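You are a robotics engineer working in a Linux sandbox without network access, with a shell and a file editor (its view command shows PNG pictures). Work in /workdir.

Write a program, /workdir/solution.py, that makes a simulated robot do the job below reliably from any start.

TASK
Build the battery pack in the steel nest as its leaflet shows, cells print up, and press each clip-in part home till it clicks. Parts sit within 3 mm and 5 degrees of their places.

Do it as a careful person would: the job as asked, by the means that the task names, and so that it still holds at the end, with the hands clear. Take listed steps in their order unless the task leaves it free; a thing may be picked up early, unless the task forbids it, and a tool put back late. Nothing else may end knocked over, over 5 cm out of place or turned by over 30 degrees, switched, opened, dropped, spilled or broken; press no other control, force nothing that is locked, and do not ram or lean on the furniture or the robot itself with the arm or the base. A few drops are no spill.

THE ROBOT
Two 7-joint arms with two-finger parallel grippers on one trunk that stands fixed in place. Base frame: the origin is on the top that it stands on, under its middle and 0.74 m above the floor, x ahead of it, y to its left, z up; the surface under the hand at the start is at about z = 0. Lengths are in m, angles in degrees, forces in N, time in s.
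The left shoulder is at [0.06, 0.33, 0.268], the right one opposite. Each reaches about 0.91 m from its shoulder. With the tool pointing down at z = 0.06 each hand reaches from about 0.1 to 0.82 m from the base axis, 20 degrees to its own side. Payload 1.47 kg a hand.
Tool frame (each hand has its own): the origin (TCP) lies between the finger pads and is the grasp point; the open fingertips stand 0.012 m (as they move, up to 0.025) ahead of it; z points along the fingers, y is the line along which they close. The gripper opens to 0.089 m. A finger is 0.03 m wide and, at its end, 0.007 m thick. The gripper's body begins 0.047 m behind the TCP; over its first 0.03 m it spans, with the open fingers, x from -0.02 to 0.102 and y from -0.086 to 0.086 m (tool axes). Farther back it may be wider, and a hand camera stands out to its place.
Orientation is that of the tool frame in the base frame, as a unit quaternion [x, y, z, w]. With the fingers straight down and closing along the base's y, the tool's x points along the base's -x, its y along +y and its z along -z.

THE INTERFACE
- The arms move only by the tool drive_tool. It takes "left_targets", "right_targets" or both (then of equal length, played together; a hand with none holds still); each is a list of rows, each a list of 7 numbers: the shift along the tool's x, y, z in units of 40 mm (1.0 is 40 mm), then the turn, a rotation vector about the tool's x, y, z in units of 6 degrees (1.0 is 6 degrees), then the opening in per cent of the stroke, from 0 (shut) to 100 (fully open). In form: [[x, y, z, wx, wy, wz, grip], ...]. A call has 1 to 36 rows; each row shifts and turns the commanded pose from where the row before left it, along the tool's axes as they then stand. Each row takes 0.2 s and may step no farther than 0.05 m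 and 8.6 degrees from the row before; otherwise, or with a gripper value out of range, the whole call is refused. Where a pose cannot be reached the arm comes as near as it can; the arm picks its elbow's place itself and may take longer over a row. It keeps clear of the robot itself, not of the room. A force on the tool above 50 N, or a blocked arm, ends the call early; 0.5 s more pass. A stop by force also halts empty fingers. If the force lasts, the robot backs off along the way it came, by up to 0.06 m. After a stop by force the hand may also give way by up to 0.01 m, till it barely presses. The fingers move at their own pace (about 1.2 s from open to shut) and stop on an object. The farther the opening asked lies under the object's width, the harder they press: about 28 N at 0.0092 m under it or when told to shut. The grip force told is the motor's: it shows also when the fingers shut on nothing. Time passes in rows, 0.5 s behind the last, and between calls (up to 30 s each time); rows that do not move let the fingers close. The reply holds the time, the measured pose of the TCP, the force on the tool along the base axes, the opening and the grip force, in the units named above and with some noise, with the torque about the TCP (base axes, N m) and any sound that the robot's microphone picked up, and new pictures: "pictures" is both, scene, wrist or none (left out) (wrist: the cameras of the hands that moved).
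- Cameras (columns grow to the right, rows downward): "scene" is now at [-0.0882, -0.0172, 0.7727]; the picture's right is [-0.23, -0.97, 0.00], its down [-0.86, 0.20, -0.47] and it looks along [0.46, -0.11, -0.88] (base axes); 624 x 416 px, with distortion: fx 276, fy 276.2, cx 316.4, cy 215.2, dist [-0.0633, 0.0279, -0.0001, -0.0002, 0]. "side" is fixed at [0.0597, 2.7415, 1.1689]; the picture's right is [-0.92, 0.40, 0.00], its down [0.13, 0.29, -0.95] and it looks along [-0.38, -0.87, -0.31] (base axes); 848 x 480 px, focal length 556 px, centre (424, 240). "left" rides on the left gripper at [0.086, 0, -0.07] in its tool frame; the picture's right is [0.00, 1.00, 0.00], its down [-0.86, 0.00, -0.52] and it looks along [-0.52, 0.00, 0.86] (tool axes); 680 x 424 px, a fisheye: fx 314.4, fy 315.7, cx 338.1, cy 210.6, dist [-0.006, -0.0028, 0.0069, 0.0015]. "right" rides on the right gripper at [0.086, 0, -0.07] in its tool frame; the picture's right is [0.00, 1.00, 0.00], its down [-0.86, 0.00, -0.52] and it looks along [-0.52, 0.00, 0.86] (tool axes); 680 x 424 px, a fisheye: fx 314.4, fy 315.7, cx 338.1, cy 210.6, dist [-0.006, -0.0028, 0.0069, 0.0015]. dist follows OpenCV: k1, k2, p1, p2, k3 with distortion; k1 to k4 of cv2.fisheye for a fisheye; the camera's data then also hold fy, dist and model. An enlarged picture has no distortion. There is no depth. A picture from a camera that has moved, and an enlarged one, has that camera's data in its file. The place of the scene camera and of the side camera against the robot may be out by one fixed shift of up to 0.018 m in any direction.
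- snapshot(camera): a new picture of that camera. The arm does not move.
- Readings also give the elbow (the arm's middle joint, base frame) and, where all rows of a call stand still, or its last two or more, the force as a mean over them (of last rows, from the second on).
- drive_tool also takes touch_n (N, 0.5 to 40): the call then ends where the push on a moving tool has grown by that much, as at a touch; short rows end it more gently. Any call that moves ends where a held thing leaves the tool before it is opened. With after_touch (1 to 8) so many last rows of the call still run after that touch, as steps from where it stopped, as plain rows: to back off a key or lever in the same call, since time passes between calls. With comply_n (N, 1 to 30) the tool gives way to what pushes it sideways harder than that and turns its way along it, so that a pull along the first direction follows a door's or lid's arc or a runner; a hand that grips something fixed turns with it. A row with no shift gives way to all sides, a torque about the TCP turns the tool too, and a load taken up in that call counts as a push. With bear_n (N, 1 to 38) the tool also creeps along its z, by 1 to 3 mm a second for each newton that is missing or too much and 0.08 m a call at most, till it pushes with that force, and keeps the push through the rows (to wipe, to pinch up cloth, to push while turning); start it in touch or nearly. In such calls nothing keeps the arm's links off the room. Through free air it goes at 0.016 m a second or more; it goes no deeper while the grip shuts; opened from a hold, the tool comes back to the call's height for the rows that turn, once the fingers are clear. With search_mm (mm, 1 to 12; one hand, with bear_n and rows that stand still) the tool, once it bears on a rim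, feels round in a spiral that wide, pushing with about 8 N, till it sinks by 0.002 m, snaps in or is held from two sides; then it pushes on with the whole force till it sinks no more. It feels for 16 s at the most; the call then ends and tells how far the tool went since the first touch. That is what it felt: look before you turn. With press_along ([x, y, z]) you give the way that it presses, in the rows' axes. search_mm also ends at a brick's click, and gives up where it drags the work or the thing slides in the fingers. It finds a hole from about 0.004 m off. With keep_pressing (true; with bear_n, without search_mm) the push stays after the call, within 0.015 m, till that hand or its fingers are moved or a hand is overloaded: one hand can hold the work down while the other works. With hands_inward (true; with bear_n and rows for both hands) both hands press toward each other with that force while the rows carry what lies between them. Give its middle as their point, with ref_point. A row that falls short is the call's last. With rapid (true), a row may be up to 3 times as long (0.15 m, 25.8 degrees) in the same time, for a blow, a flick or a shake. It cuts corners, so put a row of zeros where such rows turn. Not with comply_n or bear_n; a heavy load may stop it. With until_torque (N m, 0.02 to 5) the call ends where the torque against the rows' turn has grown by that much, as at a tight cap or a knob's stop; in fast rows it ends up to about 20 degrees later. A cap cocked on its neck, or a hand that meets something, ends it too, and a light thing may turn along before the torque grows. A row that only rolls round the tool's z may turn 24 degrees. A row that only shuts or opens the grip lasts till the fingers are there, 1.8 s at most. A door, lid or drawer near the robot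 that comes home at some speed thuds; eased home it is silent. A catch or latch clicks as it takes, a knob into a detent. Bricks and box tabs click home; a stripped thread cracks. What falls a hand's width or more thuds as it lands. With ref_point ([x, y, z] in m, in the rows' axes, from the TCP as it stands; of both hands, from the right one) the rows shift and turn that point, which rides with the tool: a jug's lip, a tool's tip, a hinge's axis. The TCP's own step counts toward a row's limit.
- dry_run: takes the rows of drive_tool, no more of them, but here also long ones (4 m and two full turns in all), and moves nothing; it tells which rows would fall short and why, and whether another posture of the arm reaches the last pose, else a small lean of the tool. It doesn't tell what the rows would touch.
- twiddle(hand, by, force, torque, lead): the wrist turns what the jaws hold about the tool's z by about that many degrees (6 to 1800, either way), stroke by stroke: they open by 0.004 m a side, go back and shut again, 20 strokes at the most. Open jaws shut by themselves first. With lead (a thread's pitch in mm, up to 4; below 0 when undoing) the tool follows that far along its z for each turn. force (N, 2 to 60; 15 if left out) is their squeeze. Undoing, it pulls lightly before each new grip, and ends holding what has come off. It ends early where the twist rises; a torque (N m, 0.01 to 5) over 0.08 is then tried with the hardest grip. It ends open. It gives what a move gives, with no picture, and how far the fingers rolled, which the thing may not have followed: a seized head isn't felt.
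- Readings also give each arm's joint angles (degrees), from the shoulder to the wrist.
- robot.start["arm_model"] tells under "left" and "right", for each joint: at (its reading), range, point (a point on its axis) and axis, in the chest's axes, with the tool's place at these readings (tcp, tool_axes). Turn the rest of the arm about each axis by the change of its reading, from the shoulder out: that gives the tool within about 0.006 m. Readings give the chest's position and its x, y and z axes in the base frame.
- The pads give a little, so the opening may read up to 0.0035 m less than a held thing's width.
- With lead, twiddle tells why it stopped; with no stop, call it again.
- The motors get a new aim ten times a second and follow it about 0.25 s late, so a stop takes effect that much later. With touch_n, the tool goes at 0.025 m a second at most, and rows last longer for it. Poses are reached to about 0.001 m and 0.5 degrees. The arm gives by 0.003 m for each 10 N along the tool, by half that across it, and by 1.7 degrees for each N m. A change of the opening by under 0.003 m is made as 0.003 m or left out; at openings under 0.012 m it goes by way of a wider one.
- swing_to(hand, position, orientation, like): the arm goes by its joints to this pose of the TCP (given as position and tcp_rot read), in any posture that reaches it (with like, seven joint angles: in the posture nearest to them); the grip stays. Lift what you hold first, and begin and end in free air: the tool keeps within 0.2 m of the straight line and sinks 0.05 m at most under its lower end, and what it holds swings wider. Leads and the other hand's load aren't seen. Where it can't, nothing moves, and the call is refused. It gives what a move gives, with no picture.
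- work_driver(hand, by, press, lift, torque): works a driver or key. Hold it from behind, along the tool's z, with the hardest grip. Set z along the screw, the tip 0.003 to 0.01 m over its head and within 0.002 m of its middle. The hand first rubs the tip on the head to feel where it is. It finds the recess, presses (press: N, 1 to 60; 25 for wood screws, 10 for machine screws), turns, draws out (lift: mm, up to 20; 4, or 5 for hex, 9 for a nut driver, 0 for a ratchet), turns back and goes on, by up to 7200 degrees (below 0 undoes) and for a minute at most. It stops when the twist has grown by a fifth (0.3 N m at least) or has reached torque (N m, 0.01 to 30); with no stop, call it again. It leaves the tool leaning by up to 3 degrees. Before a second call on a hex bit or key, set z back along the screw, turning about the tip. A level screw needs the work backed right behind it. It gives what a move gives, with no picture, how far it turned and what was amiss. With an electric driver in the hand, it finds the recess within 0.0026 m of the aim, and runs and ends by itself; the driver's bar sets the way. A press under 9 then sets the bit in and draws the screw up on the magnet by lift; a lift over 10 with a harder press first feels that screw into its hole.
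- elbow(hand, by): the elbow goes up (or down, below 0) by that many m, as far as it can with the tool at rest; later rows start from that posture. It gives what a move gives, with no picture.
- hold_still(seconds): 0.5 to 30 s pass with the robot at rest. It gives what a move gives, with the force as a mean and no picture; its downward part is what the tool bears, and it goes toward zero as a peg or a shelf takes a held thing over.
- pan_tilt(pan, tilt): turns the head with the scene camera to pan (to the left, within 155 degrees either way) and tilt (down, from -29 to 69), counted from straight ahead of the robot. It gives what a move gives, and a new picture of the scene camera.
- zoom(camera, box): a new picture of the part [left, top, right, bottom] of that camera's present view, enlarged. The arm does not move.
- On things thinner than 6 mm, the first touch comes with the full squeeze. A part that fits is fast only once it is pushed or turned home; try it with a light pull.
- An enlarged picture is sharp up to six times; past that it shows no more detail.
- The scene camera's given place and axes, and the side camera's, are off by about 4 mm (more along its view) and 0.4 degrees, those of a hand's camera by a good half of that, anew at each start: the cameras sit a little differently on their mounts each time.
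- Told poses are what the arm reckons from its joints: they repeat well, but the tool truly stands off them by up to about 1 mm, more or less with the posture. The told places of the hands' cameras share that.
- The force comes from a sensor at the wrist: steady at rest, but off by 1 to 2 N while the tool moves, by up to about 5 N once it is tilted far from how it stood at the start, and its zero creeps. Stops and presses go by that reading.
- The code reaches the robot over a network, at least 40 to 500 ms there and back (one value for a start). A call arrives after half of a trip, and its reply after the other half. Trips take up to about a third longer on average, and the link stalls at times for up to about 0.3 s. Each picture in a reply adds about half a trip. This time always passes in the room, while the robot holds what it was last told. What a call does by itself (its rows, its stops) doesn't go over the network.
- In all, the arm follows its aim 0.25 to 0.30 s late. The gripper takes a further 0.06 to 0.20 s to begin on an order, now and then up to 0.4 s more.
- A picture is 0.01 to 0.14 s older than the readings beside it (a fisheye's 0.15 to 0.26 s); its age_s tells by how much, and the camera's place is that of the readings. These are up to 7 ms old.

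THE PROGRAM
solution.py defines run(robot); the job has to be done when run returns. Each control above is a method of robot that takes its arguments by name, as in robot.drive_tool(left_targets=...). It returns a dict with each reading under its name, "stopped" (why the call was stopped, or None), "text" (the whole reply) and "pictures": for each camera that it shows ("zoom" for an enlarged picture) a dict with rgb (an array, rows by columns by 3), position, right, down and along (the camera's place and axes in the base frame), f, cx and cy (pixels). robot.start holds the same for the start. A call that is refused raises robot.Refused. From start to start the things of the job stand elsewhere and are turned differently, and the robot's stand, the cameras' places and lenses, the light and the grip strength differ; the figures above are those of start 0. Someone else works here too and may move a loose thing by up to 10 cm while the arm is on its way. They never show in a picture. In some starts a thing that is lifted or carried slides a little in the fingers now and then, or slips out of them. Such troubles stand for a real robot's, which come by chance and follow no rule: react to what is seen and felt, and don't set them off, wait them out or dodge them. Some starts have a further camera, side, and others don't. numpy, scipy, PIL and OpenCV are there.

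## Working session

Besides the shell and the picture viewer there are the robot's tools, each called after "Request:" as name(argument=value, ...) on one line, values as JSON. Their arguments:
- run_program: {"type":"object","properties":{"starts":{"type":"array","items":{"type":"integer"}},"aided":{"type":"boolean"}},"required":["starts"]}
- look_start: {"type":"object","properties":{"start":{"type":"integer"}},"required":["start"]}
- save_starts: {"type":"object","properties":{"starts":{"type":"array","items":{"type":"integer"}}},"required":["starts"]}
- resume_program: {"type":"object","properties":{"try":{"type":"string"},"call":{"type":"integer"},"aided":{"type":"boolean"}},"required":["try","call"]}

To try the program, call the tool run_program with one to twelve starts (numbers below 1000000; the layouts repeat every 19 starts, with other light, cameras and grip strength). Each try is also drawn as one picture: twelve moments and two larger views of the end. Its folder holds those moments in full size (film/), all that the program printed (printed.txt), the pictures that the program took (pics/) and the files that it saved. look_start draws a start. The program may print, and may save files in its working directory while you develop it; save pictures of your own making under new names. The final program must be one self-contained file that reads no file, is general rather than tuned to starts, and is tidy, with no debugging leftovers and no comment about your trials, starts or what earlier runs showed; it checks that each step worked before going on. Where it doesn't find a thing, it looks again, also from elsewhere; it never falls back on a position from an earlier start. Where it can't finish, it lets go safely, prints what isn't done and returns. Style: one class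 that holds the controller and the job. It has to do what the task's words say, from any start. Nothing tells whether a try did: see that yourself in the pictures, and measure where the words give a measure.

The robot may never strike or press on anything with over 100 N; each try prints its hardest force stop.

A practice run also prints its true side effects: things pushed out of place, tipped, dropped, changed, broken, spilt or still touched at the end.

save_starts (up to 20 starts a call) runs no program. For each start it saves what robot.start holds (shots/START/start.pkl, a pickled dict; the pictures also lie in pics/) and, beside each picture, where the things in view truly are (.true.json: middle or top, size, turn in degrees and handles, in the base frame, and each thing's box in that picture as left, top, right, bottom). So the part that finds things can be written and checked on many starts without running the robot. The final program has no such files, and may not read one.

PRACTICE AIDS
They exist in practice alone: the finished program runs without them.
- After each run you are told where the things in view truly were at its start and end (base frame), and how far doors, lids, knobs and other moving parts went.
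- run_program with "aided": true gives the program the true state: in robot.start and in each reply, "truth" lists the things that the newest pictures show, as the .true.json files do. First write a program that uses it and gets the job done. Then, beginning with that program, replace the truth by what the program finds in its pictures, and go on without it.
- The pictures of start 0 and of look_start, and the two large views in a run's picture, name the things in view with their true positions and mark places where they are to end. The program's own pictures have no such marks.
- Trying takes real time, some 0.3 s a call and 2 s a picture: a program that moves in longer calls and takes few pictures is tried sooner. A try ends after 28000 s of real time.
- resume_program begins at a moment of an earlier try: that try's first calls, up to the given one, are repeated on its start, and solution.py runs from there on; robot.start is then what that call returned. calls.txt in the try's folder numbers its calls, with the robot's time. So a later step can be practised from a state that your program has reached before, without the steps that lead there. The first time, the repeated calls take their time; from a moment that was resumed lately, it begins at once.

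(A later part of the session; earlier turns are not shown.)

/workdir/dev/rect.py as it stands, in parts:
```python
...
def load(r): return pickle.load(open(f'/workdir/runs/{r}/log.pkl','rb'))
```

View /workdir/runs/036_start104/film.png

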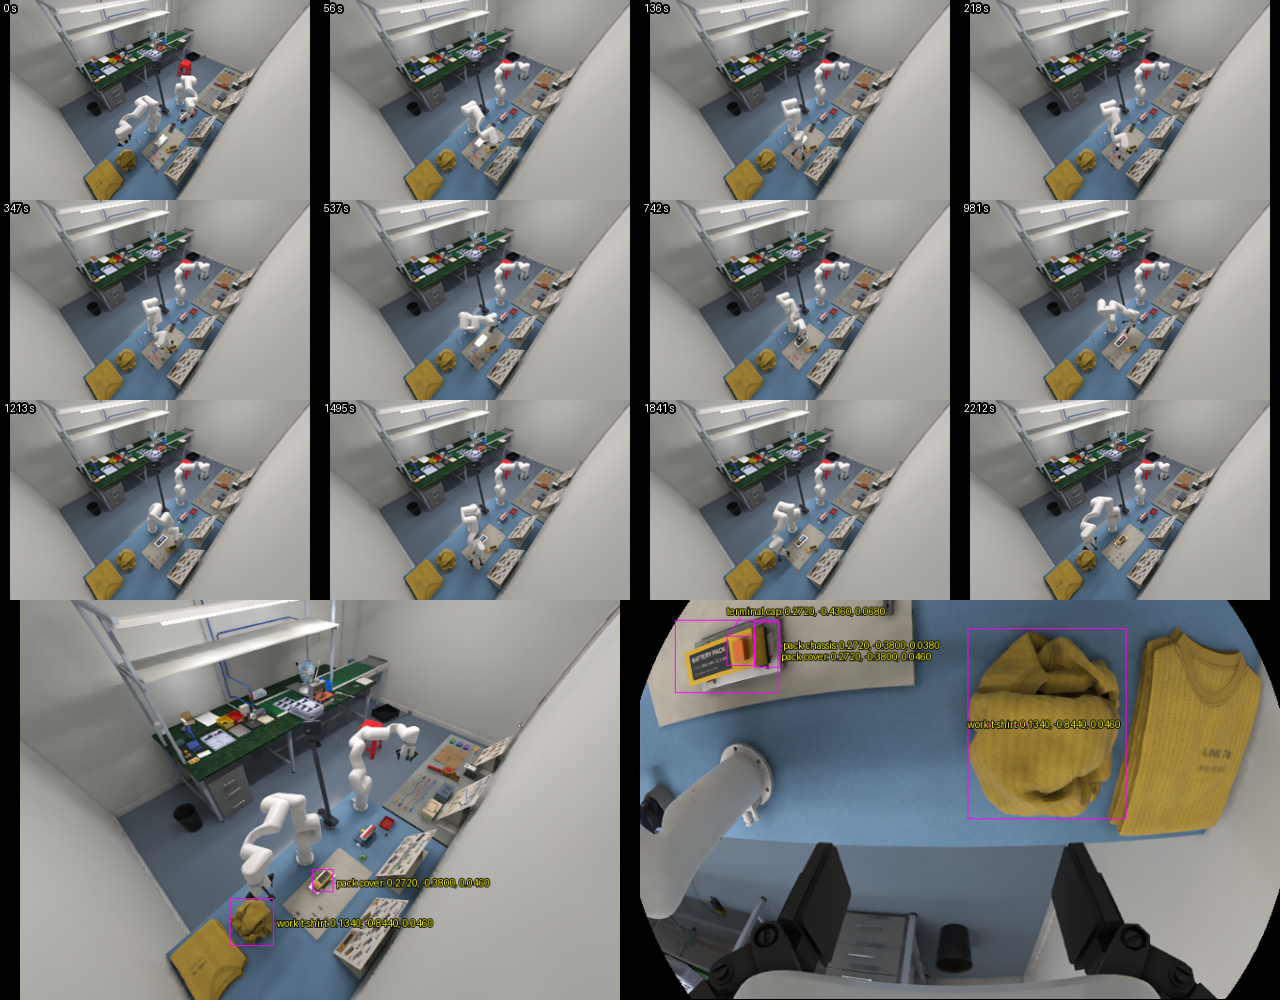

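```bash
cd /workdir/dev; sed -n 1,26p /workdir/runs/036_start104/log.txt | cut -c1-170;  sed -n 60,125p /workdir/runs/036_start104/log.txt | cut -c1-170
```

```text
find_kit() @0 t0
  park(left) -> True
  fit calibrate o001 e0.78 c0.84 ev0.57 st3 [  68.7 -730.4  268.5]r[ -0.2 180.   -0. ] d[-0. -0. -0.]
  fit find_kit o002 e0.89 c0.86 ev1.04 st0 [ 270.2 -380.5    7.1]r[ -0.    0.  -89.9] d[-0.8 -0.5 -0.9]
  fit measure_nest o003 e0.79 c1.00 ev1.44 st2 [-0.9 -0.1 -1.4]r[ 0. -0. -0.] d[-0.1  0.9 -1.4]
<find_kit -> True
survey([chassis,protection board,cell,spacer pad,cell,tab bridge,terminal block,fuse,cover,terminal cap]) @20 t45
  spot(protection board) -> True [160.1 177.3   6.7]r[ 1.4 -0.9 -0.4]
  spot(cell) -> True [157.7  29.6   0.1]r[ 0.1 -1.1 -0.4]
  spot(spacer pad) -> True [199.   92.6   9.6]r[-11.1  14.2 -88.2]
  spot(cell) -> False [ 207.4 -220.7   37.9]r[12.8 89.2 -5.3]
  spot(fuse) -> True [267.4  76.4   4.1]r[ 78.7 -45.2  88.5]
  spot(cover) -> True [-12.6 174.    0.9]r[  2.1  -1.9 -30.5]
  spot(terminal cap) -> True [308.8 201.6  15.4]r[-172.8   -9.3  -17. ]
  spot(chassis) -> True [-243.6  -10.3    0.8]r[ 8.5 -1.8 15.2]
  spot(terminal block) -> False [148.3 177.8  26.4]r[-121.8   24.  -110.5]
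  spot(tab bridge) -> False [  68.5 -227.2    3.6]r[ 36.1 -72.2  77.1]
<survey -> [cell,terminal block,tab bridge]
locate(cell) @44 t287
  identify o004 e0.85 c0.88 ev0.85 st1 [ 194.6 -227.2   -7.6]r[ 0.6  0.1 78.2] mk1.0
<locate -> True [ 194.6 -227.2   -8. ]r[ 0.   0.  78.2]
locate(terminal block) @52 t328
  identify o005 e0.51 c0.38 ev0.36 st5 [146.2 176.9  12.9]r[140.1   0.8 112.4] mk-0.0
  identify o006 e0.50 c0.37 ev0.33 st5 [145.8 177.3  12.7]r[ -0.4 102.5  -0.4] mk-0.0
  spot(terminal block) -> False [179.1 297.3  -2.8]r[-48.  -38.1 -78.2]
  identify o007 e0.50 c0.88 ev0.45 st2 [175.8 300.   -2.7]r[-35.3  39.8  84.6] mk1.0
    spot(terminal block) -> False [251.8  84.1  12.8]r[-80.4  49.3  47.7]
  <survey -> [terminal block]
  identify o013 e0.42 c0.41 ev0.21 st2 [237.3 103.9  28.7]r[146.9  -1.2  87.7] mk-0.0
  identify o014 e0.26 c0.54 ev-0.07 st4 [253.4  82.8  12.9]r[-93.5  40.6  28.7] mk-0.0
  survey([terminal block]) @256 t696
    spot(terminal block) -> False [173.6 196.1  17.8]r[ 56.9  84.1 -85.9]
  <survey -> [terminal block]
  identify o015 e0.48 c0.35 ev0.29 st1 [179.1 177.9  12.2]r[ 127.     0.9 -127.2] mk-0.0
  identify o016 e0.46 c0.39 ev0.31 st6 [146.1 177.3  13.8]r[-140.7   -0.1 -111.9] mk-0.0
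<locate -> False None
locate(tab bridge) @292 t774
  identify o017 e0.86 c0.93 ev1.01 st4 [  68.4 -227.8   -1.4]r[ 57.7 -76.6  56.8] mk-0.9
  identify o018 e0.84 c0.95 ev0.99 st5 [  68.6 -227.7   -1.6]r[ 57.7 -76.6  56.8] mk0.2
  identify o019 e0.84 c0.93 ev1.01 st6 [  68.6 -227.9   -1.9]r[ 57.5 -76.7  56.9] mk0.4
<locate -> True [  68.6 -227.9   -2.8]r[ 57.1 -76.2  57.1]
install(chassis) @309 t817
  locate(chassis) @309 t817
    identify o020 e0.76 c0.96 ev1.51 st2 [-243.7  -10.1    0.3]r[ 0.1  0.1 15.8] mk-0.0
  <locate -> True [-243.6  -10.1    0. ]r[ 0.   0.  15.8]
  best_plan(chassis) -> right SEAT cost1.4 w53.9 lean0/0 tip[0.  0.  1.8]
  pick(chassis) @318 t842
    #319 drive {} p[ 235.  -126.   172.6] F[ 0.6 -0.7 -0.2] gap60.8 g0  
    fit pick o021 e0.78 c0.99 ev1.46 st0 [-243.5   -9.7    0.5]r[ 0.1  0.1 15.8] d[ 0.4 -0.1  0.5]
    #326 drive {'touch_n': 2.5} p[ 260.2 -135.7   30.8] F[ 0.2 -0.4  0.1] gap60.8 g0  
    #328 drive {} p[ 260.2 -135.9   30.5] F[ 0.5 -0.3  0.3] gap54.1 g16  
    fit <genexpr> o022 e0.78 c0.96 ev1.41 st0 [-242.4   -9.4   44.4]r[ 0.4 -0.1 15.9] d[ 0.2 -0.6 -0.3]
  <measure_load -> True [-0.6  0.  23.1]r[  0.1 179.8   0.1]
  bring([.]) @331 t867
      fit sight o023 e0.77 c1.00 ev0.44 st0 [ 0.9  0.2 15.3]r[ 0.  -0.1  0. ] d[ 0.2 -0.9  0.3]
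      fit <genexpr> o024 e0.76 c0.99 ev1.37 st0 [-0.1 -0.3 30.2]r[ 0.2 -0.2  0. ] d[0. 0. 0.]
    <measure_load -> True [-0.7  0.  23.1]r[  0.1 179.7   0.1]
      #340 drive {'touch_n': 4} p[ 270.6 -379.8   45.5] F[ 0.1 -0.6  0.3] gap54.1 g16 TOUCH 
      feel(right) -> 0.93
  inspect(chassis) @342 t892
    fit inspect o025 e0.80 c0.95 ev1.68 st3 [-0.   0.4 15.4]r[-0.1 -0.1 -0. ]
  <inspect -> None [-0.   0.4  0.4]r[-0.1 -0.1 -0. ] off0.5,0.5
<install -> True
install(protection board) @351 t909
  locate(protection board) @351 t909
    identify o026 e0.88 c0.83 ev2.15 st6 [160.1 177.2   8.2]r[ 0.1 -0.1 -0. ] mk-0.0
  <locate -> True [160.1 177.2   6.6]r[-0. -0. -0.]
  best_plan(protection board) -> right SEAT cost2.6 w40.8 lean0/0 tip[ 0.   0.  -2.1]
  pick(protection board) @359 t928
    #360 drive {} p[ 468.4 -503.3  107.6] F[ 0.3 -0.1 -0.5] gap48.0 g0  
    fit pick o027 e0.88 c0.86 ev2.01 st5 [160.9 177.1   8.8]r[-0.  -0.1 -0.1] d[-0.1 -0.8  2.2]
    #367 drive {'touch_n': 2.5} p[ 446.6 -540.5   35.7] F[ 0.4 -0.3  0. ] gap48.0 g0  
    #369 drive {} p[ 447.  -540.2   36. ] F[ 0.3 -0.5  0. ] gap40.6 g16  
    fit <genexpr> o028 e0.83 c0.85 ev1.75 st1 [161.6 176.7  39. ]r[ 0.5 -0.3 -0.3] d[-0.  -0.6  0.1]
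  <measure_load -> True [-0.6 -0.  20.6]r[   0.2 -180.     0.8]
  bring([.]) @372 t956
      fit sight o029 e0.67 c0.99 ev1.02 st2 [-0.2  0.5 17. ]r[ 0.  -0.   0.2] d[0.5 0.2 2. ]
      fit <genexpr> o030 e0.87 c0.83 ev1.89 st0 [47.7  0.2 58.6]r[-0.2 -0.   0. ] d[0. 0. 0.]
    <measure_load -> True [-0.6 -0.  20.6]r[   0.1 -179.9    0.8]
      #381 drive {'touch_n': 4} p[ 271.1 -427.3   56.9] F[ 0.4 -0.8 -0.3] gap40.6 g16 TOUCH 
      feel(right) -> 2.04
  follow_nest() @383 t991
    fit measure_nest o031 e0.83 c0.99 ev1.14 st2 [ 0.4 -0.2 -0.1]r[ 0. -0. -0.] d[-0.2 -0.4 -0.1]
  <follow_nest -> None [0. 0. 0.]r[0. 0. 0.]
  inspect(protection board) @396 t1012
    fit inspect o032 e0.77 c0.73 ev1.83 st8 [48.   0.6 27.7]r[0.1 0.  0.6]
  <inspect -> None [0.  0.6 1.5]r[0.1 0.  0.6] off0.8,1.6
  press(protection board) @404 t1025
    #408 drive {'touch_n': 3.0} p[ 270.4 -418.7   69.7] F[ 0.1 -0.3  1. ] gap0.0 g22 TOUCH 
    feel(right) -> 4.60
    #409 drive {} p[ 270.6 -418.7   69.5] F[-2.2  0.6  6. ] gap0.0 g22  
    #410 drive {} p[ 270.6 -419.1   69.4] F[-1.3  1.6  9.8] gap0.0 g22  
```

```bash
cd /workdir/dev; grep -n -B12 -A3 "#41[0-2] \|#47[12] " /workdir/runs/036_start101/log.txt | cut -c1-190 | head -70; echo ------; grep -n -B8 -A3 "#29[0-4] " /workdir/runs/036_start106/log.txt | cut -c1-190 | head -40
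```

```text
------
130-    spot(cell) -> False [161.  -42.2  42.4]r[-60.   59.7  67.9]
131-    identify o026 e0.84 c0.57 ev0.82 st4 [145.5 -46.1   1. ]r[  0.5  -0.1 175.1] mk0.7
132-  <locate -> True [145.6 -46.1  -0. ]r[ -0.    0.  175.1]
133-  best_plan(cell) -> right SEAT cost1.8 w35.9 lean0/0 tip[3.1 0.  4. ]
134-  pick(cell) @283 t759
135-    #284 drive {} p[ 218.8 -234.1  134.7] F[-0.2 -0.1 -0.1] gap42.8 g0  
136-    fit pick o027 e0.92 c0.89 ev0.79 st5 [144.4 -45.6   1.5]r[  0.7   0.  175.3] d[0.5 1.2 1.5]
137-    #289 ELBOW [ -35.2 -610.9  296. ] j[ 61.4 -87.2 -74.4 181.1 -74.2  86.5 157. ]
138:    #290 ELBOW [ -24.  -612.9  227.1] j[ 63.3 -98.8 -85.7 181.1 -85.3  98.3 159. ]
139:    #291 drive {'touch_n': 2.5} p[ 225.2 -270.8   33.8] F[-0.6  0.3 -0.4] gap42.8 g0  
140:    #291 ELBOW [ -20.9 -608.   198.9] j[  63.3 -103.7  -89.9  181.1  -89.4  103.3  159. ]
141:    #292 ELBOW [ -20.  -606.1  190. ] j[  63.3 -105.4  -90.5  181.1  -90.1  105.   159. ]
142:    #293 drive {} p[ 225.4 -270.9   33.9] F[-0.2 -0.1  0. ] gap36.0 g16  
143:    #293 ELBOW [ -20.  -606.1  190. ] j[  63.3 -105.4  -90.5  181.1  -90.1  105.   159.1]
144:    #294 ELBOW [  -6.  -615.9  216.9] j[  66.9 -102.6  -75.5  179.6  -75.5  102.4  161.1]
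145-    fit <genexpr> o028 e0.91 c0.92 ev0.72 st0 [144.6 -46.2  31.7]r[  1.2  -0.4 175.3] d[0.  0.3 0.1]
146-  <measure_load -> True [ 2.8  0.  27.2]r[ -0.1 179.6   0.2]
147-  bring([.]) @296 t1004
```

```bash
cd /workdir/dev; for s in 100 101 107; do echo == $s; grep -n "ELBOW\|best_plan" /workdir/runs/036_start$s/log.txt | grep -B1 -A0 ELBOW | cut -c1-150; done; python - <<'EOF'
import pickle
T=pickle.load(open('/workdir/runs/036_start101/truth.pkl','rb'))
S=pickle.load(open('/workdir/runs/036_start101/start.pkl','rb'))
print(S['arm_model']['right'])
EOF
sed -n 130,200p /workdir/runs/036_start101/log.txt | cut -c1-170
```

```text
== 100
232:  best_plan(tab bridge) -> right SEAT cost6.7 w28.0 lean45/45 tip[ 7.6  0.  16.4]
251:    #503 ELBOW [  -2.9 -621.   270. ] j[  68.2  -93.2  -69.3  170.5  -70.1   96.5 -120.6]
253:    #504 ELBOW [  -6.  -619.9  270.1] j[  67.5  -92.7  -71.8  171.1  -72.4   95.3 -120.8]
256:    #505 ELBOW [  -8.  -620.   270.1] j[  67.2  -92.8  -71.9  171.3  -72.5   95.3 -120.9]
258:    #506 ELBOW [  -7.2 -619.8  270.9] j[  67.4  -92.6  -72.2  171.2  -72.7   95.1 -120.8]
260:    #507 ELBOW [  -9.1 -619.8  270.1] j[  67.   -92.7  -72.3  171.3  -72.8   95.  -121.1]
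261:    #508 ELBOW [  -7.9 -620.1  271.1] j[  67.2  -92.5  -72.1  171.3  -72.7   95.  -120.8]
262:    #509 ELBOW [  -4.9 -619.9  273.1] j[  67.8  -92.6  -69.2  170.6  -69.9   95.7 -120.8]
264:    #510 ELBOW [  -5.  -620.   273.9] j[  67.8  -92.5  -69.3  170.6  -69.9   95.7 -121.3]
== 101
281:  best_plan(tab bridge) -> right SEAT cost22.7 w28.0 lean45/45 tip[-0.9  0.  22. ]
284:    #600 ELBOW [-237. -314.  271.] j[ -13.2  -88.4  -95.9  162.7  -51.6   98.  -102.9]
286:    #603 ELBOW [-237.2 -315.   271. ] j[ -12.9  -87.9  -98.4  162.6  -54.1   96.8 -103.5]
287:    #604 ELBOW [-237.  -318.   270.1] j[ -12.2  -87.4 -101.9  162.   -56.8   95.5 -104.4]
289:    #605 ELBOW [-237.1 -319.   270. ] j[ -12.   -87.3 -102.6  161.9  -57.5   95.2 -104.6]
291:    #606 ELBOW [-237.  -320.1  271.1] j[ -11.9  -87.3 -102.3  162.   -57.3   95.5 -104.9]
293:    #607 ELBOW [-237.7 -321.1  271.1] j[ -11.7  -87.2 -102.1  161.9  -57.2   95.4 -104.6]
294:    #608 ELBOW [-236.8 -317.1  277. ] j[ -12.7  -87.4  -95.1  162.6  -50.5   97.5 -103.4]
== 107
289:  best_plan(tab bridge) -> right SEAT cost8.2 w28.0 lean20/70 tip[ 1.4  0.  18.5]
299:      #615 ELBOW [ -49.9 -604.2  228.1] j[-119.6   91.2   49.9  171.1  -66.2   38.7  -71.6]
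303:      #620 ELBOW [ -50.8 -603.1  227. ] j[-120.    91.3   49.5  171.   -65.9   38.9  -72.3]
304:      #621 ELBOW [ -50.1 -603.9  228.9] j[-119.7   91.    50.   171.2  -66.2   38.7  -71.6]
306:      #622 ELBOW [ -36.9 -607.8  222.9] j[-116.4   91.4   43.7  167.9  -69.6   36.   -74.6]
308:    #623 ELBOW [ -38.  -607.8  223.1] j[-116.5   91.4   43.9  167.8  -69.4   36.2  -74.8]
309:    #624 ELBOW [ -45.9 -606.   232. ] j[-118.9   90.4   49.5  171.   -66.    37.7  -72.2]
311:    #625 ELBOW [ -45.9 -606.2  231.1] j[-118.8   90.5   49.4  171.   -66.    37.7  -72.3]
331:  best_plan(terminal block) -> right rough cost7.0 w23.0 lean0/0 tip[-2.2  0.  19.2]
334:    #675 ELBOW [ -43.9 -608.9  260. ] j[-120.3   93.9  102.9  164.9  -78.6   97.1  -47.1]
336:    #678 ELBOW [ -47.9 -607.   251.9] j[-121.3   94.7   99.2  165.2  -82.    96.6  -47.8]
337:    #679 ELBOW [ -51.1 -606.1  250.9] j[-122.    94.1   94.4  165.7  -86.6   94.7  -48.2]
339:    #680 ELBOW [ -51.1 -606.1  250.9] j[-122.1   94.    93.5  165.8  -87.4   94.3  -48.3]
340:    #681 ELBOW [ -51.1 -606.1  250.9] j[-122.1   94.    93.5  165.8  -87.4   94.3  -48.3]
342:    #682 ELBOW [ -52.1 -605.   251.1] j[-122.4   94.    93.5  165.9  -87.4   94.3  -48.9]
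343:    #683 ELBOW [ -45.1 -608.   256.2] j[-120.6   94.7  103.1  164.7  -78.4   97.6  -48. ]
{'at': [-66.81, -15.26, -3.59, 120.56, -0.98, 74.7, 110.0], 'range': [[-175.0, 175.0], [-116.0, 118.0], [-175.0, 175.0], [-3.0, 181.0], [-175.0, 175.0], [-95.0, 178.0], [-175.0, 175.0]], 'point': [[0.06, -0.33, 0.0], [0.06, -0.33, 0.0], [0.0296, -0.2591, 0.2827], [0.0465, -0.3069, 0.2965], [0.1652, -0.637, 0.2807], [0.1652, -0.637, 0.2807], [0.1912, -0.7084, 0.1837]], 'axis': [[0.0, 0.0, 1.0], [0.9192, 0.3938, 0.0], [-0.1036, 0.2419, 0.9648], [0.9412, 0.3375, 0.0165], [0.3297, -0.9063, -0.2643], [0.9398, 0.3418, 0.0], [-0.0002, 0.0005, -1.0]], 'slides': [False, False, False, False, False, False, False], 'tcp': [0.1911, -0.7083, 0.0339], 'tool_axes': [[-1.0, 0.0002, 0.0002], [0.0002, 1.0, 0.0005], [-0.0002, 0.0005, -1.0]]}
  <measure_load -> True [-0.1 -0.  25.7]r[  -0.1 -179.8    0.1]
  bring([.]) @258 t769
      fit sight o030 e0.80 c0.93 ev1.07 st1 [ 0.8  0.1 16.3]r[ 0. -0.  0.] d[ 0.1 -0.8  1.3]
      fit <genexpr> o031 e0.88 c0.93 ev0.48 st0 [-28.6  -0.1  55.4]r[-0.2  0.  -0.1] d[0.  0.2 0.3]
    <measure_load -> True [ 0.1 -0.  25.4]r[  -0.1 -179.6    0.2]
      #267 drive {'touch_n': 4} p[ 220.7 -102.4   66.2] F[0.6 0.7 0.2] gap30.8 g7 TOUCH 
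      feel(right) -> 1.08
  inspect(spacer pad) @269 t801
    fit inspect o032 e0.94 c0.99 ev0.48 st1 [-27.6   0.4  33.7]r[ 0.1  0.4 -0.1]
  <inspect -> None [0.4 0.4 0.9]r[ 0.1  0.4 -0.1] off0.7,1.2
<install -> True
install(cell) @278 t817
  locate(cell) @278 t817
    identify o033 e0.88 c0.69 ev0.86 st3 [130.1 -58.    1. ]r[-0.1 -0.8 75.1] mk-0.1
    identify o034 e0.88 c0.77 ev0.78 st4 [130.1 -58.6   1.1]r[ 0.2 -0.2 75.1] mk0.2
    identify o035 e0.88 c0.77 ev0.84 st5 [129.9 -58.4   1. ]r[ 0.2 -0.1 75.1] mk1.0
  <locate -> True [129.9 -58.5   0. ]r[-0.   0.  75.1]
  #299 dry: "row 1: the arm would meet the robot's body; short by 0.004 m and 3.0 d"
  best_plan(cell) -> right SEAT cost6.0 w35.9 lean40/40 tip[-0.   0.  10.6]
  pick(cell) @299 t867
    fit pick o036 e0.95 c0.89 ev0.86 st1 [129.3 -58.    0.9]r[ 0.  -0.1 75.1] d[0.4 0.6 0.9]
    #307 drive {'touch_n': 2.5} p[ 177.1 -262.2   35.8] F[0.9 0.1 0.4] gap42.8 g0 TOUCH 
    feel(right) -> 3.05
    #309 drive {} p[ 176.3 -263.    37. ] F[ 0.6  0.4 -0.1] gap35.9 g17  
    fit <genexpr> o037 e0.95 c0.82 ev0.86 st1 [129.4 -58.2  30.9]r[-0.3 -0.4 75.1] d[ 0.1 -0.1 -1.2]
  <measure_load -> True [-7.7 -0.  32.2]r[ -0.1 139.8   0.1]
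  bring([.]) @312 t897
      #313 dry: 'row 21: joint 4 at its end (1 is at the shoulder); short by 0.006 m an'
      #314 dry: "row 1: the arm would meet the robot's body; short by 0.008 m and 4.0 d"
      #317 dry: 'row 18: joint 4 at its end (1 is at the shoulder); short by 0.006 m an'
      #319 swing_to REFUSED it found no way there; nothing moved
      travel(right) -> False
      #320 dry: 'row 18: joint 4 at its end (1 is at the shoulder); short by 0.06 m and'
      #321 dry: 'row 1: joint 4 at its end (1 is at the shoulder); short by 0.047 m and'
      #324 dry: 'row 17: joint 4 at its end (1 is at the shoulder); short by 0.06 m and'
      #326 swing_to REFUSED it found no way there; nothing moved
      travel(right) -> False
      #327 dry: 'row 18: joint 4 at its end (1 is at the shoulder); short by 0.005 m an'
      #328 dry: 'row 2: joint 4 at its end (1 is at the shoulder); short by 0.003 m and'
      #331 dry: 'row 18: joint 4 at its end (1 is at the shoulder); short by 0.005 m an'
      #333 swing_to REFUSED it found no way there; nothing moved
      travel(right) -> False
    <sight -> None
  <bring -> False
  put_away() @333 t919
    bring([.,.,.,.,.,.]) @333 t919
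        fit <genexpr> o038 e0.92 c0.92 ev0.82 st0 [ 45.7 164.    9.1]r[-0.2 -0.3 30. ] d[ 0.  -0.  -0.1]
      <measure_load -> True [-7.8 -0.  32.3]r[  0.  139.8   0.1]
        #340 drive {'touch_n': 4} p[ 392.6 -187.7   36.8] F[0.4 0.1 0.3] gap35.9 g17 TOUCH 
        feel(right) -> 1.59
  follow_nest() @342 t938
    fit measure_nest o039 e0.86 c0.99 ev1.09 st4 [ 0.5 -0.7  0.4]r[0. 0. 0.] d[-0.7 -0.5  0.4]
  <follow_nest -> None [0. 0. 0.]r[ 0.  0. -0.]
  locate(cell) @355 t960
    identify o040 e0.90 c0.89 ev0.91 st2 [ 44.8 164.4   1. ]r[-0.1 -0.3 29.9] mk1.0
  <locate -> True [ 44.7 164.4   0. ]r[ 0.   0.  29.9]
  best_plan(cell) -> right SEAT cost0.3 w35.9 lean0/0 tip[3.1 0.  4. ]
  pick(cell) @363 t975
    #364 drive {} p[ 386.1 -177.9  117.6] F[ 0.3  0.5 -0.1] gap43.1 g0  
    fit pick o041 e0.92 c0.59 ev0.85 st1 [ 44.6 164.7   1.1]r[-0.   0.  29.8] d[0.3 0.1 1.1]
    #371 drive {'touch_n': 2.5} p[ 386.7 -177.1   34.1] F[ 0.2  0.1 -0.3] gap43.1 g0  
    #373 drive {} p[ 386.8 -177.1   34.3] F[ 0.2  0.  -0.1] gap35.9 g16  
    fit <genexpr> o042 e0.90 c0.55 ev0.80 st0 [ 44.7 164.9  31.1]r[ 0.2  0.1 29.7] d[ 0.  0. -0.]
  <measure_load -> True [-3.2 -0.  27.3]r[-179.8   -0.1    0.1]
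  bring([.]) @376 t996
      fit sight o043 e0.85 c0.87 ev2.02 st1 [-0.2  0.  16. ]r[0.  0.1 0. ] d[0.  0.2 1. ]
      fit <genexpr> o044 e0.91 c0.88 ev0.81 st0 [-27.8  -0.6  54.7]r[ 0.2 -0.5  0.2] d[ 0.  -0.3  0.2]
    <measure_load -> True [-2.9 -0.  27.1]r[-179.9   -0.     0.6]
      #385 drive {'touch_n': 4} p[ 220.5 -103.9   71.7] F[0.2 0.1 0.6] gap35.9 g17 TOUCH 
      feel(right) -> 1.23
  inspect(cell) @387 t1018
```

```bash
cd /workdir/dev; sed -n 200,300p /workdir/runs/036_start101/log.txt | grep -v "fit \|feel" | cut -c1-170; echo ....; sed -n 268,312p /workdir/runs/036_start107/log.txt | grep -v "fit \|feel" | cut -c1-150
```

```text
  inspect(cell) @387 t1018
  <inspect -> None [-0.8  0.4  1.6]r[-0.4  0.6 -0.3] off1.1,2.2
<install -> True
install(tab bridge) @396 t1032
  locate(tab bridge) @396 t1032
    identify o046 e0.64 c0.99 ev0.57 st2 [251.1 -76.5   5.3]r[110.1 -14.8 126.9] mk-0.0
    identify o047 e0.59 c0.98 ev0.49 st5 [250.8 -76.1   6.3]r[110.9 -15.  126. ] mk-0.0
    identify o048 e0.76 c0.99 ev0.84 st2 [251.  -77.1   6.7]r[119.5 -16.2 118.5] mk1.0
  <locate -> True [251.  -77.1   5.2]r[119.  -16.2 119. ]
  #415 dry: "row 1: the arm would meet the robot's body; short by 0.004 m and 4.0 d"
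  #416 dry: "row 1: the arm would meet the robot's body; short by 0.005 m and 10.0 "
  #421 dry: "row 2: the arm would meet the robot's body; short by 0.001 m and 4.0 d"
  best_plan(tab bridge) -> right rough cost21.5 w30.0 lean40/40 tip[5.3 7.  9.8]
  pick(tab bridge) @424 t1693
    #425 dry: "row 23: the arm would meet the robot's body; short by 0.035 m and 0.0 "
    #426 dry: "row 2: the arm would meet the robot's body; short by 0.025 m and 1.0 d"
    #429 dry: "row 23: the arm would meet the robot's body; short by 0.035 m and 0.0 "
    #432 dry: "row 9: the arm would meet the robot's body; short by 0.035 m and 0.0 d"
    travel(right) -> False
  <pick -> False
  follow_nest() @432 t1750
  <follow_nest -> None [0. 0. 0.]r[ 0.  0. -0.]
  locate(tab bridge) @445 t1774
    identify o050 e0.58 c0.97 ev0.44 st1 [251.  -77.1   4.9]r[112.3 -15.1 125.2] mk-0.0
    identify o051 e0.79 c0.98 ev0.83 st5 [251.  -76.7   6.6]r[119.6 -16.3 118.4] mk1.0
  <locate -> True [251.  -76.7   5.2]r[119.  -16.3 119. ]
  #460 dry: "row 1: the arm would meet the robot's body; short by 0.003 m and 4.0 d"
  #461 dry: "row 1: the arm would meet the robot's body; short by 0.005 m and 9.0 d"
  #466 dry: "row 2: the arm would meet the robot's body; short by 0.001 m and 4.0 d"
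  best_plan(tab bridge) -> right SEAT cost22.2 w28.0 lean35/55 tip[-3.8  0.  23.6]
  pick(tab bridge) @469 t2323
    #470 drive {} p[ 156.8 -452.4   78.5] F[ 0.6  0.4 -0.5] gap34.0 g0  
  <pick -> False
  follow_nest() @474 t2515
  <follow_nest -> None [0. 0. 0.]r[ 0.  0. -0.]
  locate(tab bridge) @487 t2628
    identify o054 e0.56 c0.99 ev0.42 st1 [250.9 -77.3   4.8]r[112.7 -15.2 125.5] mk-0.0
    identify o055 e0.77 c0.98 ev0.80 st2 [251.1 -76.7   6.5]r[119.6 -16.4 118.3] mk1.0
  <locate -> True [251.1 -76.7   5.2]r[118.9 -16.3 118.9]
  #502 dry: "row 1: the arm would meet the robot's body; short by 0.003 m and 3.0 d"
  #503 dry: "row 1: the arm would meet the robot's body; short by 0.005 m and 9.0 d"
  #506 dry: "row 2: the arm would meet the robot's body; short by 0.001 m and 3.0 d"
  best_plan(tab bridge) -> right SEAT cost22.1 w28.0 lean40/50 tip[-1.1  0.  21.2]
  pick(tab bridge) @509 t2792
    #511 dry: "row 30: the arm would meet the robot's body; short by 0.041 m and 0.0 "
    #512 dry: "row 2: the arm would meet the robot's body; short by 0.02 m and 1.0 de"
    #515 dry: "row 28: the arm would meet the robot's body; short by 0.041 m and 0.0 "
    #518 dry: "row 9: the arm would meet the robot's body; short by 0.037 m and 0.0 d"
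    travel(right) -> False
  <pick -> False
  follow_nest() @518 t2810
  <follow_nest -> None [0. 0. 0.]r[ 0.  0. -0.]
  locate(tab bridge) @531 t2831
    identify o057 e0.56 c0.97 ev0.41 st5 [251.  -77.3   5.2]r[112.5 -15.  125.5] mk-0.0
    identify o058 e0.78 c0.99 ev0.81 st6 [251.  -76.8   6.6]r[119.6 -16.3 118.5] mk1.0
  <locate -> True [251.  -76.8   5.2]r[119.  -16.2 119. ]
  #547 dry: "row 1: the arm would meet the robot's body; short by 0.004 m and 8.0 d"
  #550 dry: "row 2: the arm would meet the robot's body; short by 0.002 m and 4.0 d"
  best_plan(tab bridge) -> right rough cost21.4 w30.0 lean40/40 tip[5.3 7.  9.8]
  pick(tab bridge) @553 t2986
    #554 dry: "row 20: the arm would meet the robot's body; short by 0.035 m and 0.0 "
    #555 dry: "row 2: the arm would meet the robot's body; short by 0.024 m and 1.0 d"
    #558 dry: "row 21: the arm would meet the robot's body; short by 0.035 m and 0.0 "
    #561 dry: "row 9: the arm would meet the robot's body; short by 0.035 m and 0.0 d"
    travel(right) -> False
  <pick -> False
  follow_nest() @561 t3001
  <follow_nest -> None [0. 0. 0.]r[ 0.  0. -0.]
  locate(tab bridge) @574 t3019
    identify o060 e0.57 c0.97 ev0.43 st1 [250.9 -76.9   5.1]r[113.  -15.2 125.2] mk-0.0
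    identify o061 e0.80 c0.97 ev0.84 st5 [251.2 -76.6   6.7]r[119.6 -16.3 118.3] mk1.0
  <locate -> True [251.2 -76.6   5.2]r[118.9 -16.3 118.9]
  #589 dry: "row 1: the arm would meet the robot's body; short by 0.003 m and 4.0 d"
  #590 dry: "row 1: the arm would meet the robot's body; short by 0.005 m and 8.0 d"
  #593 dry: "row 2: the arm would meet the robot's body; short by 0.002 m and 4.0 d"
  best_plan(tab bridge) -> right SEAT cost22.7 w28.0 lean45/45 tip[-0.9  0.  22. ]
  pick(tab bridge) @596 t3183
    #597 drive {} p[ 156.1 -452.    78.2] F[ 0.4  0.3 -0.7] gap34.0 g0  
    #600 ELBOW [-237. -314.  271.] j[ -13.2  -88.4  -95.9  162.7  -51.6   98.  -102.9]
    #603 ELBOW [-237.2 -315.   271. ] j[ -12.9  -87.9  -98.4  162.6  -54.1   96.8 -103.5]
    #604 ELBOW [-237.  -318.   270.1] j[ -12.2  -87.4 -101.9  162.   -56.8   95.5 -104.4]
    #605 drive {'touch_n': 2.5} p[ 133.7 -417.8   29.3] F[ 0.4  0.1 -0.4] gap34.0 g0 TOUCH 
    #605 ELBOW [-237.1 -319.   270. ] j[ -12.   -87.3 -102.6  161.9  -57.5   95.2 -104.6]
    #606 ELBOW [-237.  -320.1  271.1] j[ -11.9  -87.3 -102.3  162.   -57.3   95.5 -104.9]
    #607 drive {} p[ 133.  -417.7   30.9] F[ 0.7  0.4 -0.6] gap27.9 g17  
    #607 ELBOW [-237.7 -321.1  271.1] j[ -11.7  -87.2 -102.1  161.9  -57.2   95.4 -104.6]
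    #608 ELBOW [-236.8 -317.1  277. ] j[ -12.7  -87.4  -95.1  162.6  -50.5   97.5 -103.4]
  <measure_load -> True [14.6  0.1 40.5]r[165.8   0.2 -69.4]
  bring([.]) @610 t3401
    <measure_load -> True [14.6  0.1 40.6]r[165.    0.2 -71. ]
....
      #551 dry: 'row 8: joint 6, 7 at its end (1 is at the shoulder); short by 0.006 m '
      #553 swing_to REFUSED it found no way there; nothing moved
      travel(right) -> False
      #554 dry: 'row 8: joint 6, 7 at its end (1 is at the shoulder); short by 0.01 m a'
      #558 dry: 'row 8: joint 6, 7 at its end (1 is at the shoulder); short by 0.01 m a'
      #560 swing_to REFUSED it found no way there; nothing moved
      travel(right) -> False
    <bring -> False
    #561 dry: 'row 15: joint 2, 6 at its end (1 is at the shoulder); short by 0.008 m'
    #565 dry: 'row 15: joint 2, 6 at its end (1 is at the shoulder); short by 0.008 m'
    #567 swing_to REFUSED it found no way there; nothing moved
    travel(right) -> False
    #571 drive {'touch_n': 3.0} p[340.6  39.2  51.2] F[ 0.  -0.5  0. ] gap28.1 g16 TOUCH 
  follow_nest() @573 t1457
  <follow_nest -> None [-0.  0.  0.]r[0. 0. 0.]
  locate(tab bridge) @588 t1498
    identify o064 e0.80 c1.00 ev0.82 st4 [-122.4   72.6    5.6]r[-24.3 -87.7 -24.1] mk-0.0
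    identify o065 e0.83 c0.97 ev0.81 st2 [-122.2   72.6    5.7]r[-24.2 -87.6 -24.2] mk1.0
  <locate -> True [-122.2   72.6    5.2]r[-24.2 -87.6 -24.2]
  best_plan(tab bridge) -> right SEAT cost8.2 w28.0 lean20/70 tip[ 1.4  0.  18.5]
  pick(tab bridge) @600 t1524
    #601 drive {} p[364.9  83.5  99.1] F[ 0.  -0.6 -0.4] gap35.5 g0  
    #608 drive {'touch_n': 2.5} p[356.3  64.4  36.2] F[-0.1 -0.6  0.1] gap35.5 g0 TOUCH 
    #610 drive {} p[355.3  64.4  37.1] F[-0.1 -0.4 -0.3] gap28.1 g18  
  <measure_load -> True [-17.2  -0.1  32.9]r[  0.  109.6  -0.1]
  bring([.]) @613 t1548
      #615 ELBOW [ -49.9 -604.2  228.1] j[-119.6   91.2   49.9  171.1  -66.2   38.7  -71.6]
    <measure_load -> True [-17.3  -0.1  33.1]r[  0.  109.7  -0.2]
      #620 ELBOW [ -50.8 -603.1  227. ] j[-120.    91.3   49.5  171.   -65.9   38.9  -72.3]
      #621 ELBOW [ -50.1 -603.9  228.9] j[-119.7   91.    50.   171.2  -66.2   38.7  -71.6]
      #622 drive {'touch_n': 4} p[ 269.5 -126.2   59.2] F[ 0.6 -0.4 -0.2] gap28.1 g18 TOUCH 
      #622 ELBOW [ -36.9 -607.8  222.9] j[-116.4   91.4   43.7  167.9  -69.6   36.   -74.6]
    #623 ELBOW [ -38.  -607.8  223.1] j[-116.5   91.4   43.9  167.8  -69.4   36.2  -74.8]
    #624 ELBOW [ -45.9 -606.   232. ] j[-118.9   90.4   49.5  171.   -66.    37.7  -72.2]
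  inspect(tab bridge) @624 t2204
    #625 ELBOW [ -45.9 -606.2  231.1] j[-118.8   90.5   49.4  171.   -66.    37.7  -72.3]
```

```bash
cd /workdir/dev; sed -n 150,420p /workdir/runs/036_start104/log.txt | grep -v "fit \|feel\|dry\|drive {} .*g2[0-9]" | cut -c1-150 | head -170
```

```text
  bring([.]) @450 t1144
    <measure_load -> True [-3.7  0.  27. ]r[179.7  -0.    0.3]
      #459 drive {'touch_n': 4} p[ 271.1 -355.3   57.7] F[-0.1 -0.2  0.6] gap35.8 g17 TOUCH 
  inspect(cell) @461 t1171
  <inspect -> None [0.3 0.6 0.9]r[-1.  -0.2 -0. ] off0.8,1.4
<install -> True
install(spacer pad) @470 t1186
  locate(spacer pad) @470 t1186
    identify o040 e0.86 c1.00 ev0.56 st1 [199.2  92.1  10. ]r[-116.3 -118.2   18.8] mk-0.0
  <locate -> True [197.9  92.1   5.9]r[14.6 14.4 90.1]
  best_plan(spacer pad) -> right rough cost5.6 w36.0 lean0/0 tip[-0.  -1.  -1.1]
  pick(spacer pad) @478 t1208
    #479 drive {} p[ 381.8 -536.4  112.5] F[-0.1 -0.2 -0.4] gap42.9 g0  
    #486 drive {'touch_n': 2.5} p[ 362.9 -578.1   34.4] F[ 0.5 -0.4  0.4] gap42.9 g0  
    #488 drive {} p[ 363.7 -578.3   36.7] F[0.1 0.2 4.3] gap30.4 g3  
    #489 drive {} p[ 364.1 -578.2   37.9] F[-0.7  1.3  7.7] gap27.2 g7  
    #490 drive {} p[ 363.3 -578.    51.8] F[0.5 0.  0.2] gap24.0 g0 stopped in row 3 (right hand): the held thing left the tool; the commanded pose is
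  <measure_load -> False [-0.   0.6 22. ]r[  0.1 177.4 -28.7]
  put_away() @490 t1236
    bring([.,.,.,.]) @490 t1236
    <bring -> False
  follow_nest() @491 t1238
  <follow_nest -> None [0. 0. 0.]r[0. 0. 0.]
  locate(spacer pad) @504 t1263
    spot(spacer pad) -> True [202.8  92.5   4.9]r[-10.3  10.9 -88.8]
    identify o043 e0.80 c1.00 ev0.55 st1 [202.9  92.4   5.1]r[-12.   12.  -88.8] mk-0.0
  <locate -> True [202.9  92.4   4.8]r[-12.   12.  -88.8]
  best_plan(spacer pad) -> right rough cost6.6 w54.0 lean20/20 tip[-3.4 -1.1  2.6]
  pick(spacer pad) @516 t1296
    #517 drive {} p[ 358.6 -537.2  108.4] F[ 0.4 -0.4 -0.2] gap60.8 g0  
    #524 drive {'touch_n': 2.5} p[ 373.1 -579.9   34.3] F[ 0.1 -0.2  0.4] gap60.8 g0  
    #526 drive {} p[ 372.7 -580.    35.1] F[0.  0.7 1.7] gap47.4 g1  
    #527 drive {} p[ 372.9 -579.6   35.4] F[-0.7  1.8  3.9] gap43.5 g2  
    #528 drive {} p[ 372.5 -579.1   35.9] F[-0.1 -0.1  0. ] gap39.7 g0 stopped in row 1 (right hand): the held thing left the tool; the commanded pose
    #529 drive {} p[ 372.6 -579.8   36.3] F[1.4 0.2 2.1] gap35.8 g1  
    #530 drive {} p[ 372.2 -578.5   36.3] F[0.  3.3 4. ] gap32.3 g8  
  <measure_load -> True [-2.2 -0.5 24.8]r[  16.8 -155.4  -24.5]
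  bring([.]) @531 t1332
    <measure_load -> True [-2.2 -0.5 24.8]r[  16.8 -155.4  -24.5]
      #536 drive {'touch_n': 4} p[ 420.1 -181.3   36.5] F[-0.1  0.1  0.7] gap32.0 g4 TOUCH 
  locate(spacer pad) @538 t1357
    identify o045 e0.83 c1.00 ev0.58 st1 [-187.7  140.1    0.6]r[ -0.2   0.  135.8] mk-0.0
  <locate -> True [-187.7  140.1    0. ]r[  0.    0.  135.8]
  best_plan(spacer pad) -> right SEAT cost2.1 w36.0 lean0/0 tip[0.  0.  0.5]
  pick(spacer pad) @547 t1371
    #548 drive {} p[ 375.  -204.2  112.8] F[ 0.2 -0.3  0.7] gap43.2 g0  
    #555 drive {'touch_n': 2.5} p[ 410.4 -191.4   31.9] F[ 0.3 -0.5  0.9] gap43.2 g0 TOUCH 
    #557 drive {} p[ 411.3 -191.5   33.2] F[ 0.5 -0.2  3. ] gap31.4 g5  
  <measure_load -> True [-1.1 -0.  26.1]r[-180.     0.1    0.1]
  bring([.]) @560 t1397
    <measure_load -> True [-0.7 -0.  25.6]r[-180.     0.     0.3]
      #569 drive {'touch_n': 4} p[ 272.  -351.4   66.7] F[ 0.  -0.4  0.9] gap31.4 g5 TOUCH 
  inspect(spacer pad) @571 t1434
  <inspect -> None [-0.2  0.8  1.2]r[-0.1  0.1 -0.1] off0.9,1.3
<install -> True
install(cell) @580 t1447
  locate(cell) @580 t1447
    identify o051 e0.86 c0.88 ev0.77 st9 [ 194.2 -226.8   -6.6]r[ 0.4 -0.6 77.9] mk1.0
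  <locate -> True [ 194.1 -226.8   -8. ]r[ 0.  -0.  77.9]
  best_plan(cell) -> right SEAT cost1.8 w35.9 lean0/0 tip[3.1 0.  4. ]
  pick(cell) @588 t1464
    #589 drive {} p[   5.9 -568.   102.1] F[ 0.5 -0.8  0.5] gap42.2 g0  
  <pick -> False
  follow_nest() @593 t1474
  <follow_nest -> None [0. 0. 0.]r[0. 0. 0.]
  locate(cell) @606 t1499
    identify o054 e0.26 c0.47 ev-0.03 st1 [ 220.4 -244.1   12. ]r[-87.7  64.9 -49. ] mk-0.0
    identify o055 e0.30 c0.48 ev0.00 st2 [ 224.8 -251.5   18.4]r[ -94.9 -113.1   14.6] mk-0.0
    spot(cell) -> False [ 243.4 -256.9   35.9]r[-120.6   11.   125. ]
    identify o056 e0.83 c0.65 ev0.84 st1 [ 233.5 -269.6   -7. ]r[ 0.2 -0.4 81. ] mk-0.0
    identify o057 e0.85 c0.72 ev0.83 st2 [ 233.  -268.9   -7.3]r[ 0.  -0.2 81. ] mk0.2
    identify o058 e0.82 c0.70 ev0.76 st1 [ 233.4 -269.7   -6.9]r[ 0.1 -0.4 80.9] mk0.2
    identify o059 e0.84 c0.75 ev0.79 st2 [ 233.3 -269.6   -6.8]r[ 0.2 -0.4 80.9] mk0.4
  <locate -> True [ 233.3 -269.6   -8. ]r[ 0.  -0.  80.9]
  best_plan(cell) -> right SEAT cost1.6 w35.9 lean0/0 tip[3.1 0.  4. ]
  pick(cell) @643 t1593
    #644 drive {} p[   8.4 -614.1  110.5] F[ 0.3 -0.7  0.6] gap42.9 g0  
    #651 drive {'touch_n': 2.5} p[   4.4 -614.4   26.9] F[ 0.5 -0.7  0.3] gap42.9 g0  
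    #653 drive {} p[   4.5 -614.3   26.9] F[ 0.6 -0.9  0.2] gap35.8 g16  
  <measure_load -> True [ 2.9 -0.  27.5]r[ -0.  179.8  -0. ]
  bring([.]) @656 t1618
    <measure_load -> True [ 3.2  0.1 27. ]r[ -0.  180.    0.1]
      #666 drive {'touch_n': 4} p[ 271.4 -356.5   72.3] F[ 0.3 -0.7  1.3] gap35.8 g16 TOUCH 
  follow_nest() @668 t1657
  <follow_nest -> None [0. 0. 0.]r[0. 0. 0.]
  inspect(cell) @681 t1678
  <inspect -> None [0.8 0.8 1.4]r[-0.3 -0.1 -0.3] off1.4,1.6
<install -> True
install(tab bridge) @689 t1690
  locate(tab bridge) @689 t1690
    identify o066 e0.85 c0.91 ev1.00 st1 [  68.4 -227.7   -1.9]r[ 57.7 -76.7  56.7] mk-0.9
    identify o067 e0.83 c0.94 ev0.98 st3 [  68.4 -227.9   -1.8]r[ 57.6 -76.6  56.8] mk0.0
    identify o068 e0.85 c0.96 ev1.00 st2 [  68.5 -228.1   -1.3]r[ 57.6 -76.9  56.9] mk0.7
  <locate -> True [  68.5 -228.1   -2.8]r[ 57.1 -76.2  57.1]
  best_plan(tab bridge) -> right rough cost11.8 w24.0 lean40/40 tip[ 5.3  3.3 11.6]
  pick(tab bridge) @717 t1761
    #718 drive {} p[  10.  -496.7   79.1] F[ 0.6 -0.7  0.8] gap30.7 g0  
    #725 drive {'touch_n': 2.5} p[  27.6 -456.    28.8] F[ 0.4 -0.7  1.2] gap30.7 g0 TOUCH 
    #727 drive {} p[  27.5 -456.1   29.1] F[ 0.1 -0.4  1.1] gap22.7 g18  
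  <measure_load -> True [  6.  -11.6  25.9]r[-45.5  97.5  97.5]
  bring([.]) @728 t1782
    <measure_load -> True [  6.  -11.6  25.9]r[-45.5  97.5  97.5]
      #733 drive {'touch_n': 4} p[ 391.2 -141.3   37.4] F[0.2 0.  1. ] gap22.7 g18 TOUCH 
  locate(tab bridge) @735 t1802
    identify o070 e0.74 c1.00 ev0.69 st2 [-252.2  130.2    5.9]r[ 79.6 -62.7  78.7] mk-0.0
    identify o071 e0.79 c1.00 ev0.80 st6 [-252.   130.1    6. ]r[ 79.5 -62.6  79. ] mk1.0
  <locate -> True [-252.   130.1    5.2]r[ 79.2 -62.3  79.2]
  best_plan(tab bridge) -> right SEAT cost6.1 w28.0 lean50/40 tip[ 8.2  0.  15.2]
  pick(tab bridge) @748 t1828
    #749 drive {} p[ 353.9 -133.5   99.4] F[ 0.9 -1.1  0.3] gap34.9 g0  
    #756 drive {'touch_n': 2.5} p[ 367.7 -135.7   35.5] F[ 1.1 -1.2  0.9] gap34.9 g0 TOUCH 
    #758 drive {} p[ 367.8 -135.7   36.3] F[ 0.9 -1.1  0.4] gap28.2 g16  
  <measure_load -> True [ 3.2  0.  40.6]r[168.4   0.2 -62.7]
  bring([.]) @761 t1859
    <measure_load -> True [ 3.   0.  40.8]r[169.2   0.2 -61. ]
      #771 drive {'touch_n': 4} p[ 271.3 -425.1   65.5] F[ 0.2 -0.6  1.6] gap28.2 g16 TOUCH 
  follow_nest() @773 t1898
  <follow_nest -> None [0. 0. 0.]r[0. 0. 0.]
  inspect(tab bridge) @791 t1930
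  <inspect -> None [-0.2  0.5  2. ]r[ 0.   0.3 -0.1] off0.6,2.1
  press(tab bridge) @799 t1943
    #803 drive {'touch_n': 3.0} p[ 270.7 -402.5   79.8] F[ 0.3 -1.   1. ] gap0.0 g22 TOUCH 
  inspect(tab bridge) @809 t1972
  <inspect -> None [0.4 0.5 0.6]r[ 0.5 -1.4  0.1] off0.7,0.9
<install -> True
install(terminal block) @818 t1991
  locate(terminal block) @818 t1991
    spot(terminal block) -> False [244.6 104.5  36.8]r[179.1  -0.5   3. ]
    identify o079 e0.33 c0.39 ev0.07 st5 [242.5  99.4   0.8]r[ 3.  56.4  0.1] mk-1.0
    identify o080 e0.33 c0.39 ev0.05 st10 [245.3  97.4  39.2]r[   0.3 -175.    -2.1] mk-0.0
    survey([terminal block]) @834 t2033
      spot(terminal block) -> False [ 32.3 144.6  43.1]r[-170.2   46.5   -9.7]
    <survey -> [terminal block]
    identify o081 e0.47 c0.28 ev0.33 st1 [ 34.6 142.6   0.5]r[ -4.5  -2.8 -33.1] mk0.3
    identify o082 e0.56 c0.20 ev0.48 st4 [ 34.1 144.4  -0.4]r[ -1.6  -0.9 149.6] mk-0.2
    survey([terminal block]) @870 t2110
      spot(terminal block) -> False [294.2 140.3   6.4]r[ 77.4  68.9 -73.2]
    <survey -> [terminal block]
    identify o083 e0.76 c0.81 ev0.94 st4 [296.6 141.   -0.8]r[ 75.8  65.2 -75.6] mk-0.0
    identify o084 e0.77 c0.82 ev1.03 st1 [296.9 141.   -1. ]r[ 62.9 -73.2  62.8] mk-1.0
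    identify o085 e0.78 c0.86 ev1.03 st1 [297.1 140.8  -0.8]r[ 62.7 -73.2  62.9] mk-1.0
    identify o086 e0.79 c0.89 ev1.10 st5 [296.9 140.9  -0.7]r[ 75.6  64.8 -75.7] mk-1.0
  <locate -> True [296.9 140.9  -2. ]r[ 75.7  64.9 -75.7]
  best_plan(terminal block) -> right SEAT cost7.2 w22.0 lean40/50 tip[-12.4   0.   19.3]
  pick(terminal block) @915 t2204
    #916 drive {} p[ 375.  -645.5   93.1] F[ 1.1 -1.4 -0.6] gap28.8 g0  
    #923 drive {'touch_n': 2.5} p[ 376.4 -670.8   36.8] F[ 1.1 -1.6  0.1] gap28.8 g0 TOUCH 
    #925 drive {} p[ 376.3 -670.9   37.2] F[ 1.2 -1.2  0.2] gap22.1 g16  
  <measure_load -> True [ 6.8  0.2 46.7]r[   0.2 -127.8    0.6]
  bring([.]) @928 t2231
    <measure_load -> True [ 6.4  0.2 47. ]r[   0.3 -129.3    0.6]
      #938 drive {'touch_n': 4} p[ 271.4 -468.1   71.5] F[ 0.2 -0.2  2.3] gap22.1 g16 TOUCH 
  inspect(terminal block) @940 t2264
  <inspect -> None [0.3 0.4 1.8]r[-0.   0.2  0.1] off0.6,1.8
  press(terminal block) @949 t2279
    #953 drive {'touch_n': 3.0} p[ 270.  -435.6   94.8] F[ 0.4 -1.2  0.5] gap0.0 g23 TOUCH 
  inspect(terminal block) @960 t2310
  <inspect -> None [1.2 0.4 0.5]r[-0.2 -1.   0.1] off1.3,0.6
<install -> True
install(fuse) @969 t2324
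  locate(fuse) @969 t2324
    identify o093 e0.80 c0.99 ev0.72 st1 [267.  77.   3.]r[ 51.3  80.4 -50.4] mk-0.0
  <locate -> True [267.   77.    2.5]r[ 50.7  79.2 -50.7]
  best_plan(fuse) -> right rough cost13.5 w19.0 lean0/0 tip[ 1.6  0.  12.2]
  pick(fuse) @977 t2343
    #978 drive {} p[ 307.2 -636.9   98.3] F[ 1.1 -1.3 -0.2] gap25.9 g0  
    #985 drive {'touch_n': 2.5} p[ 336.6 -651.3   33.2] F[ 0.8 -1.   0.2] gap25.9 g0 TOUCH 
  <measure_load -> True [-12.2   0.   22.5]r[127.3  -0.  127.3]
  bring([.]) @988 t2364
    <measure_load -> True [-12.2   0.   22.5]r[127.3  -0.  127.3]
```

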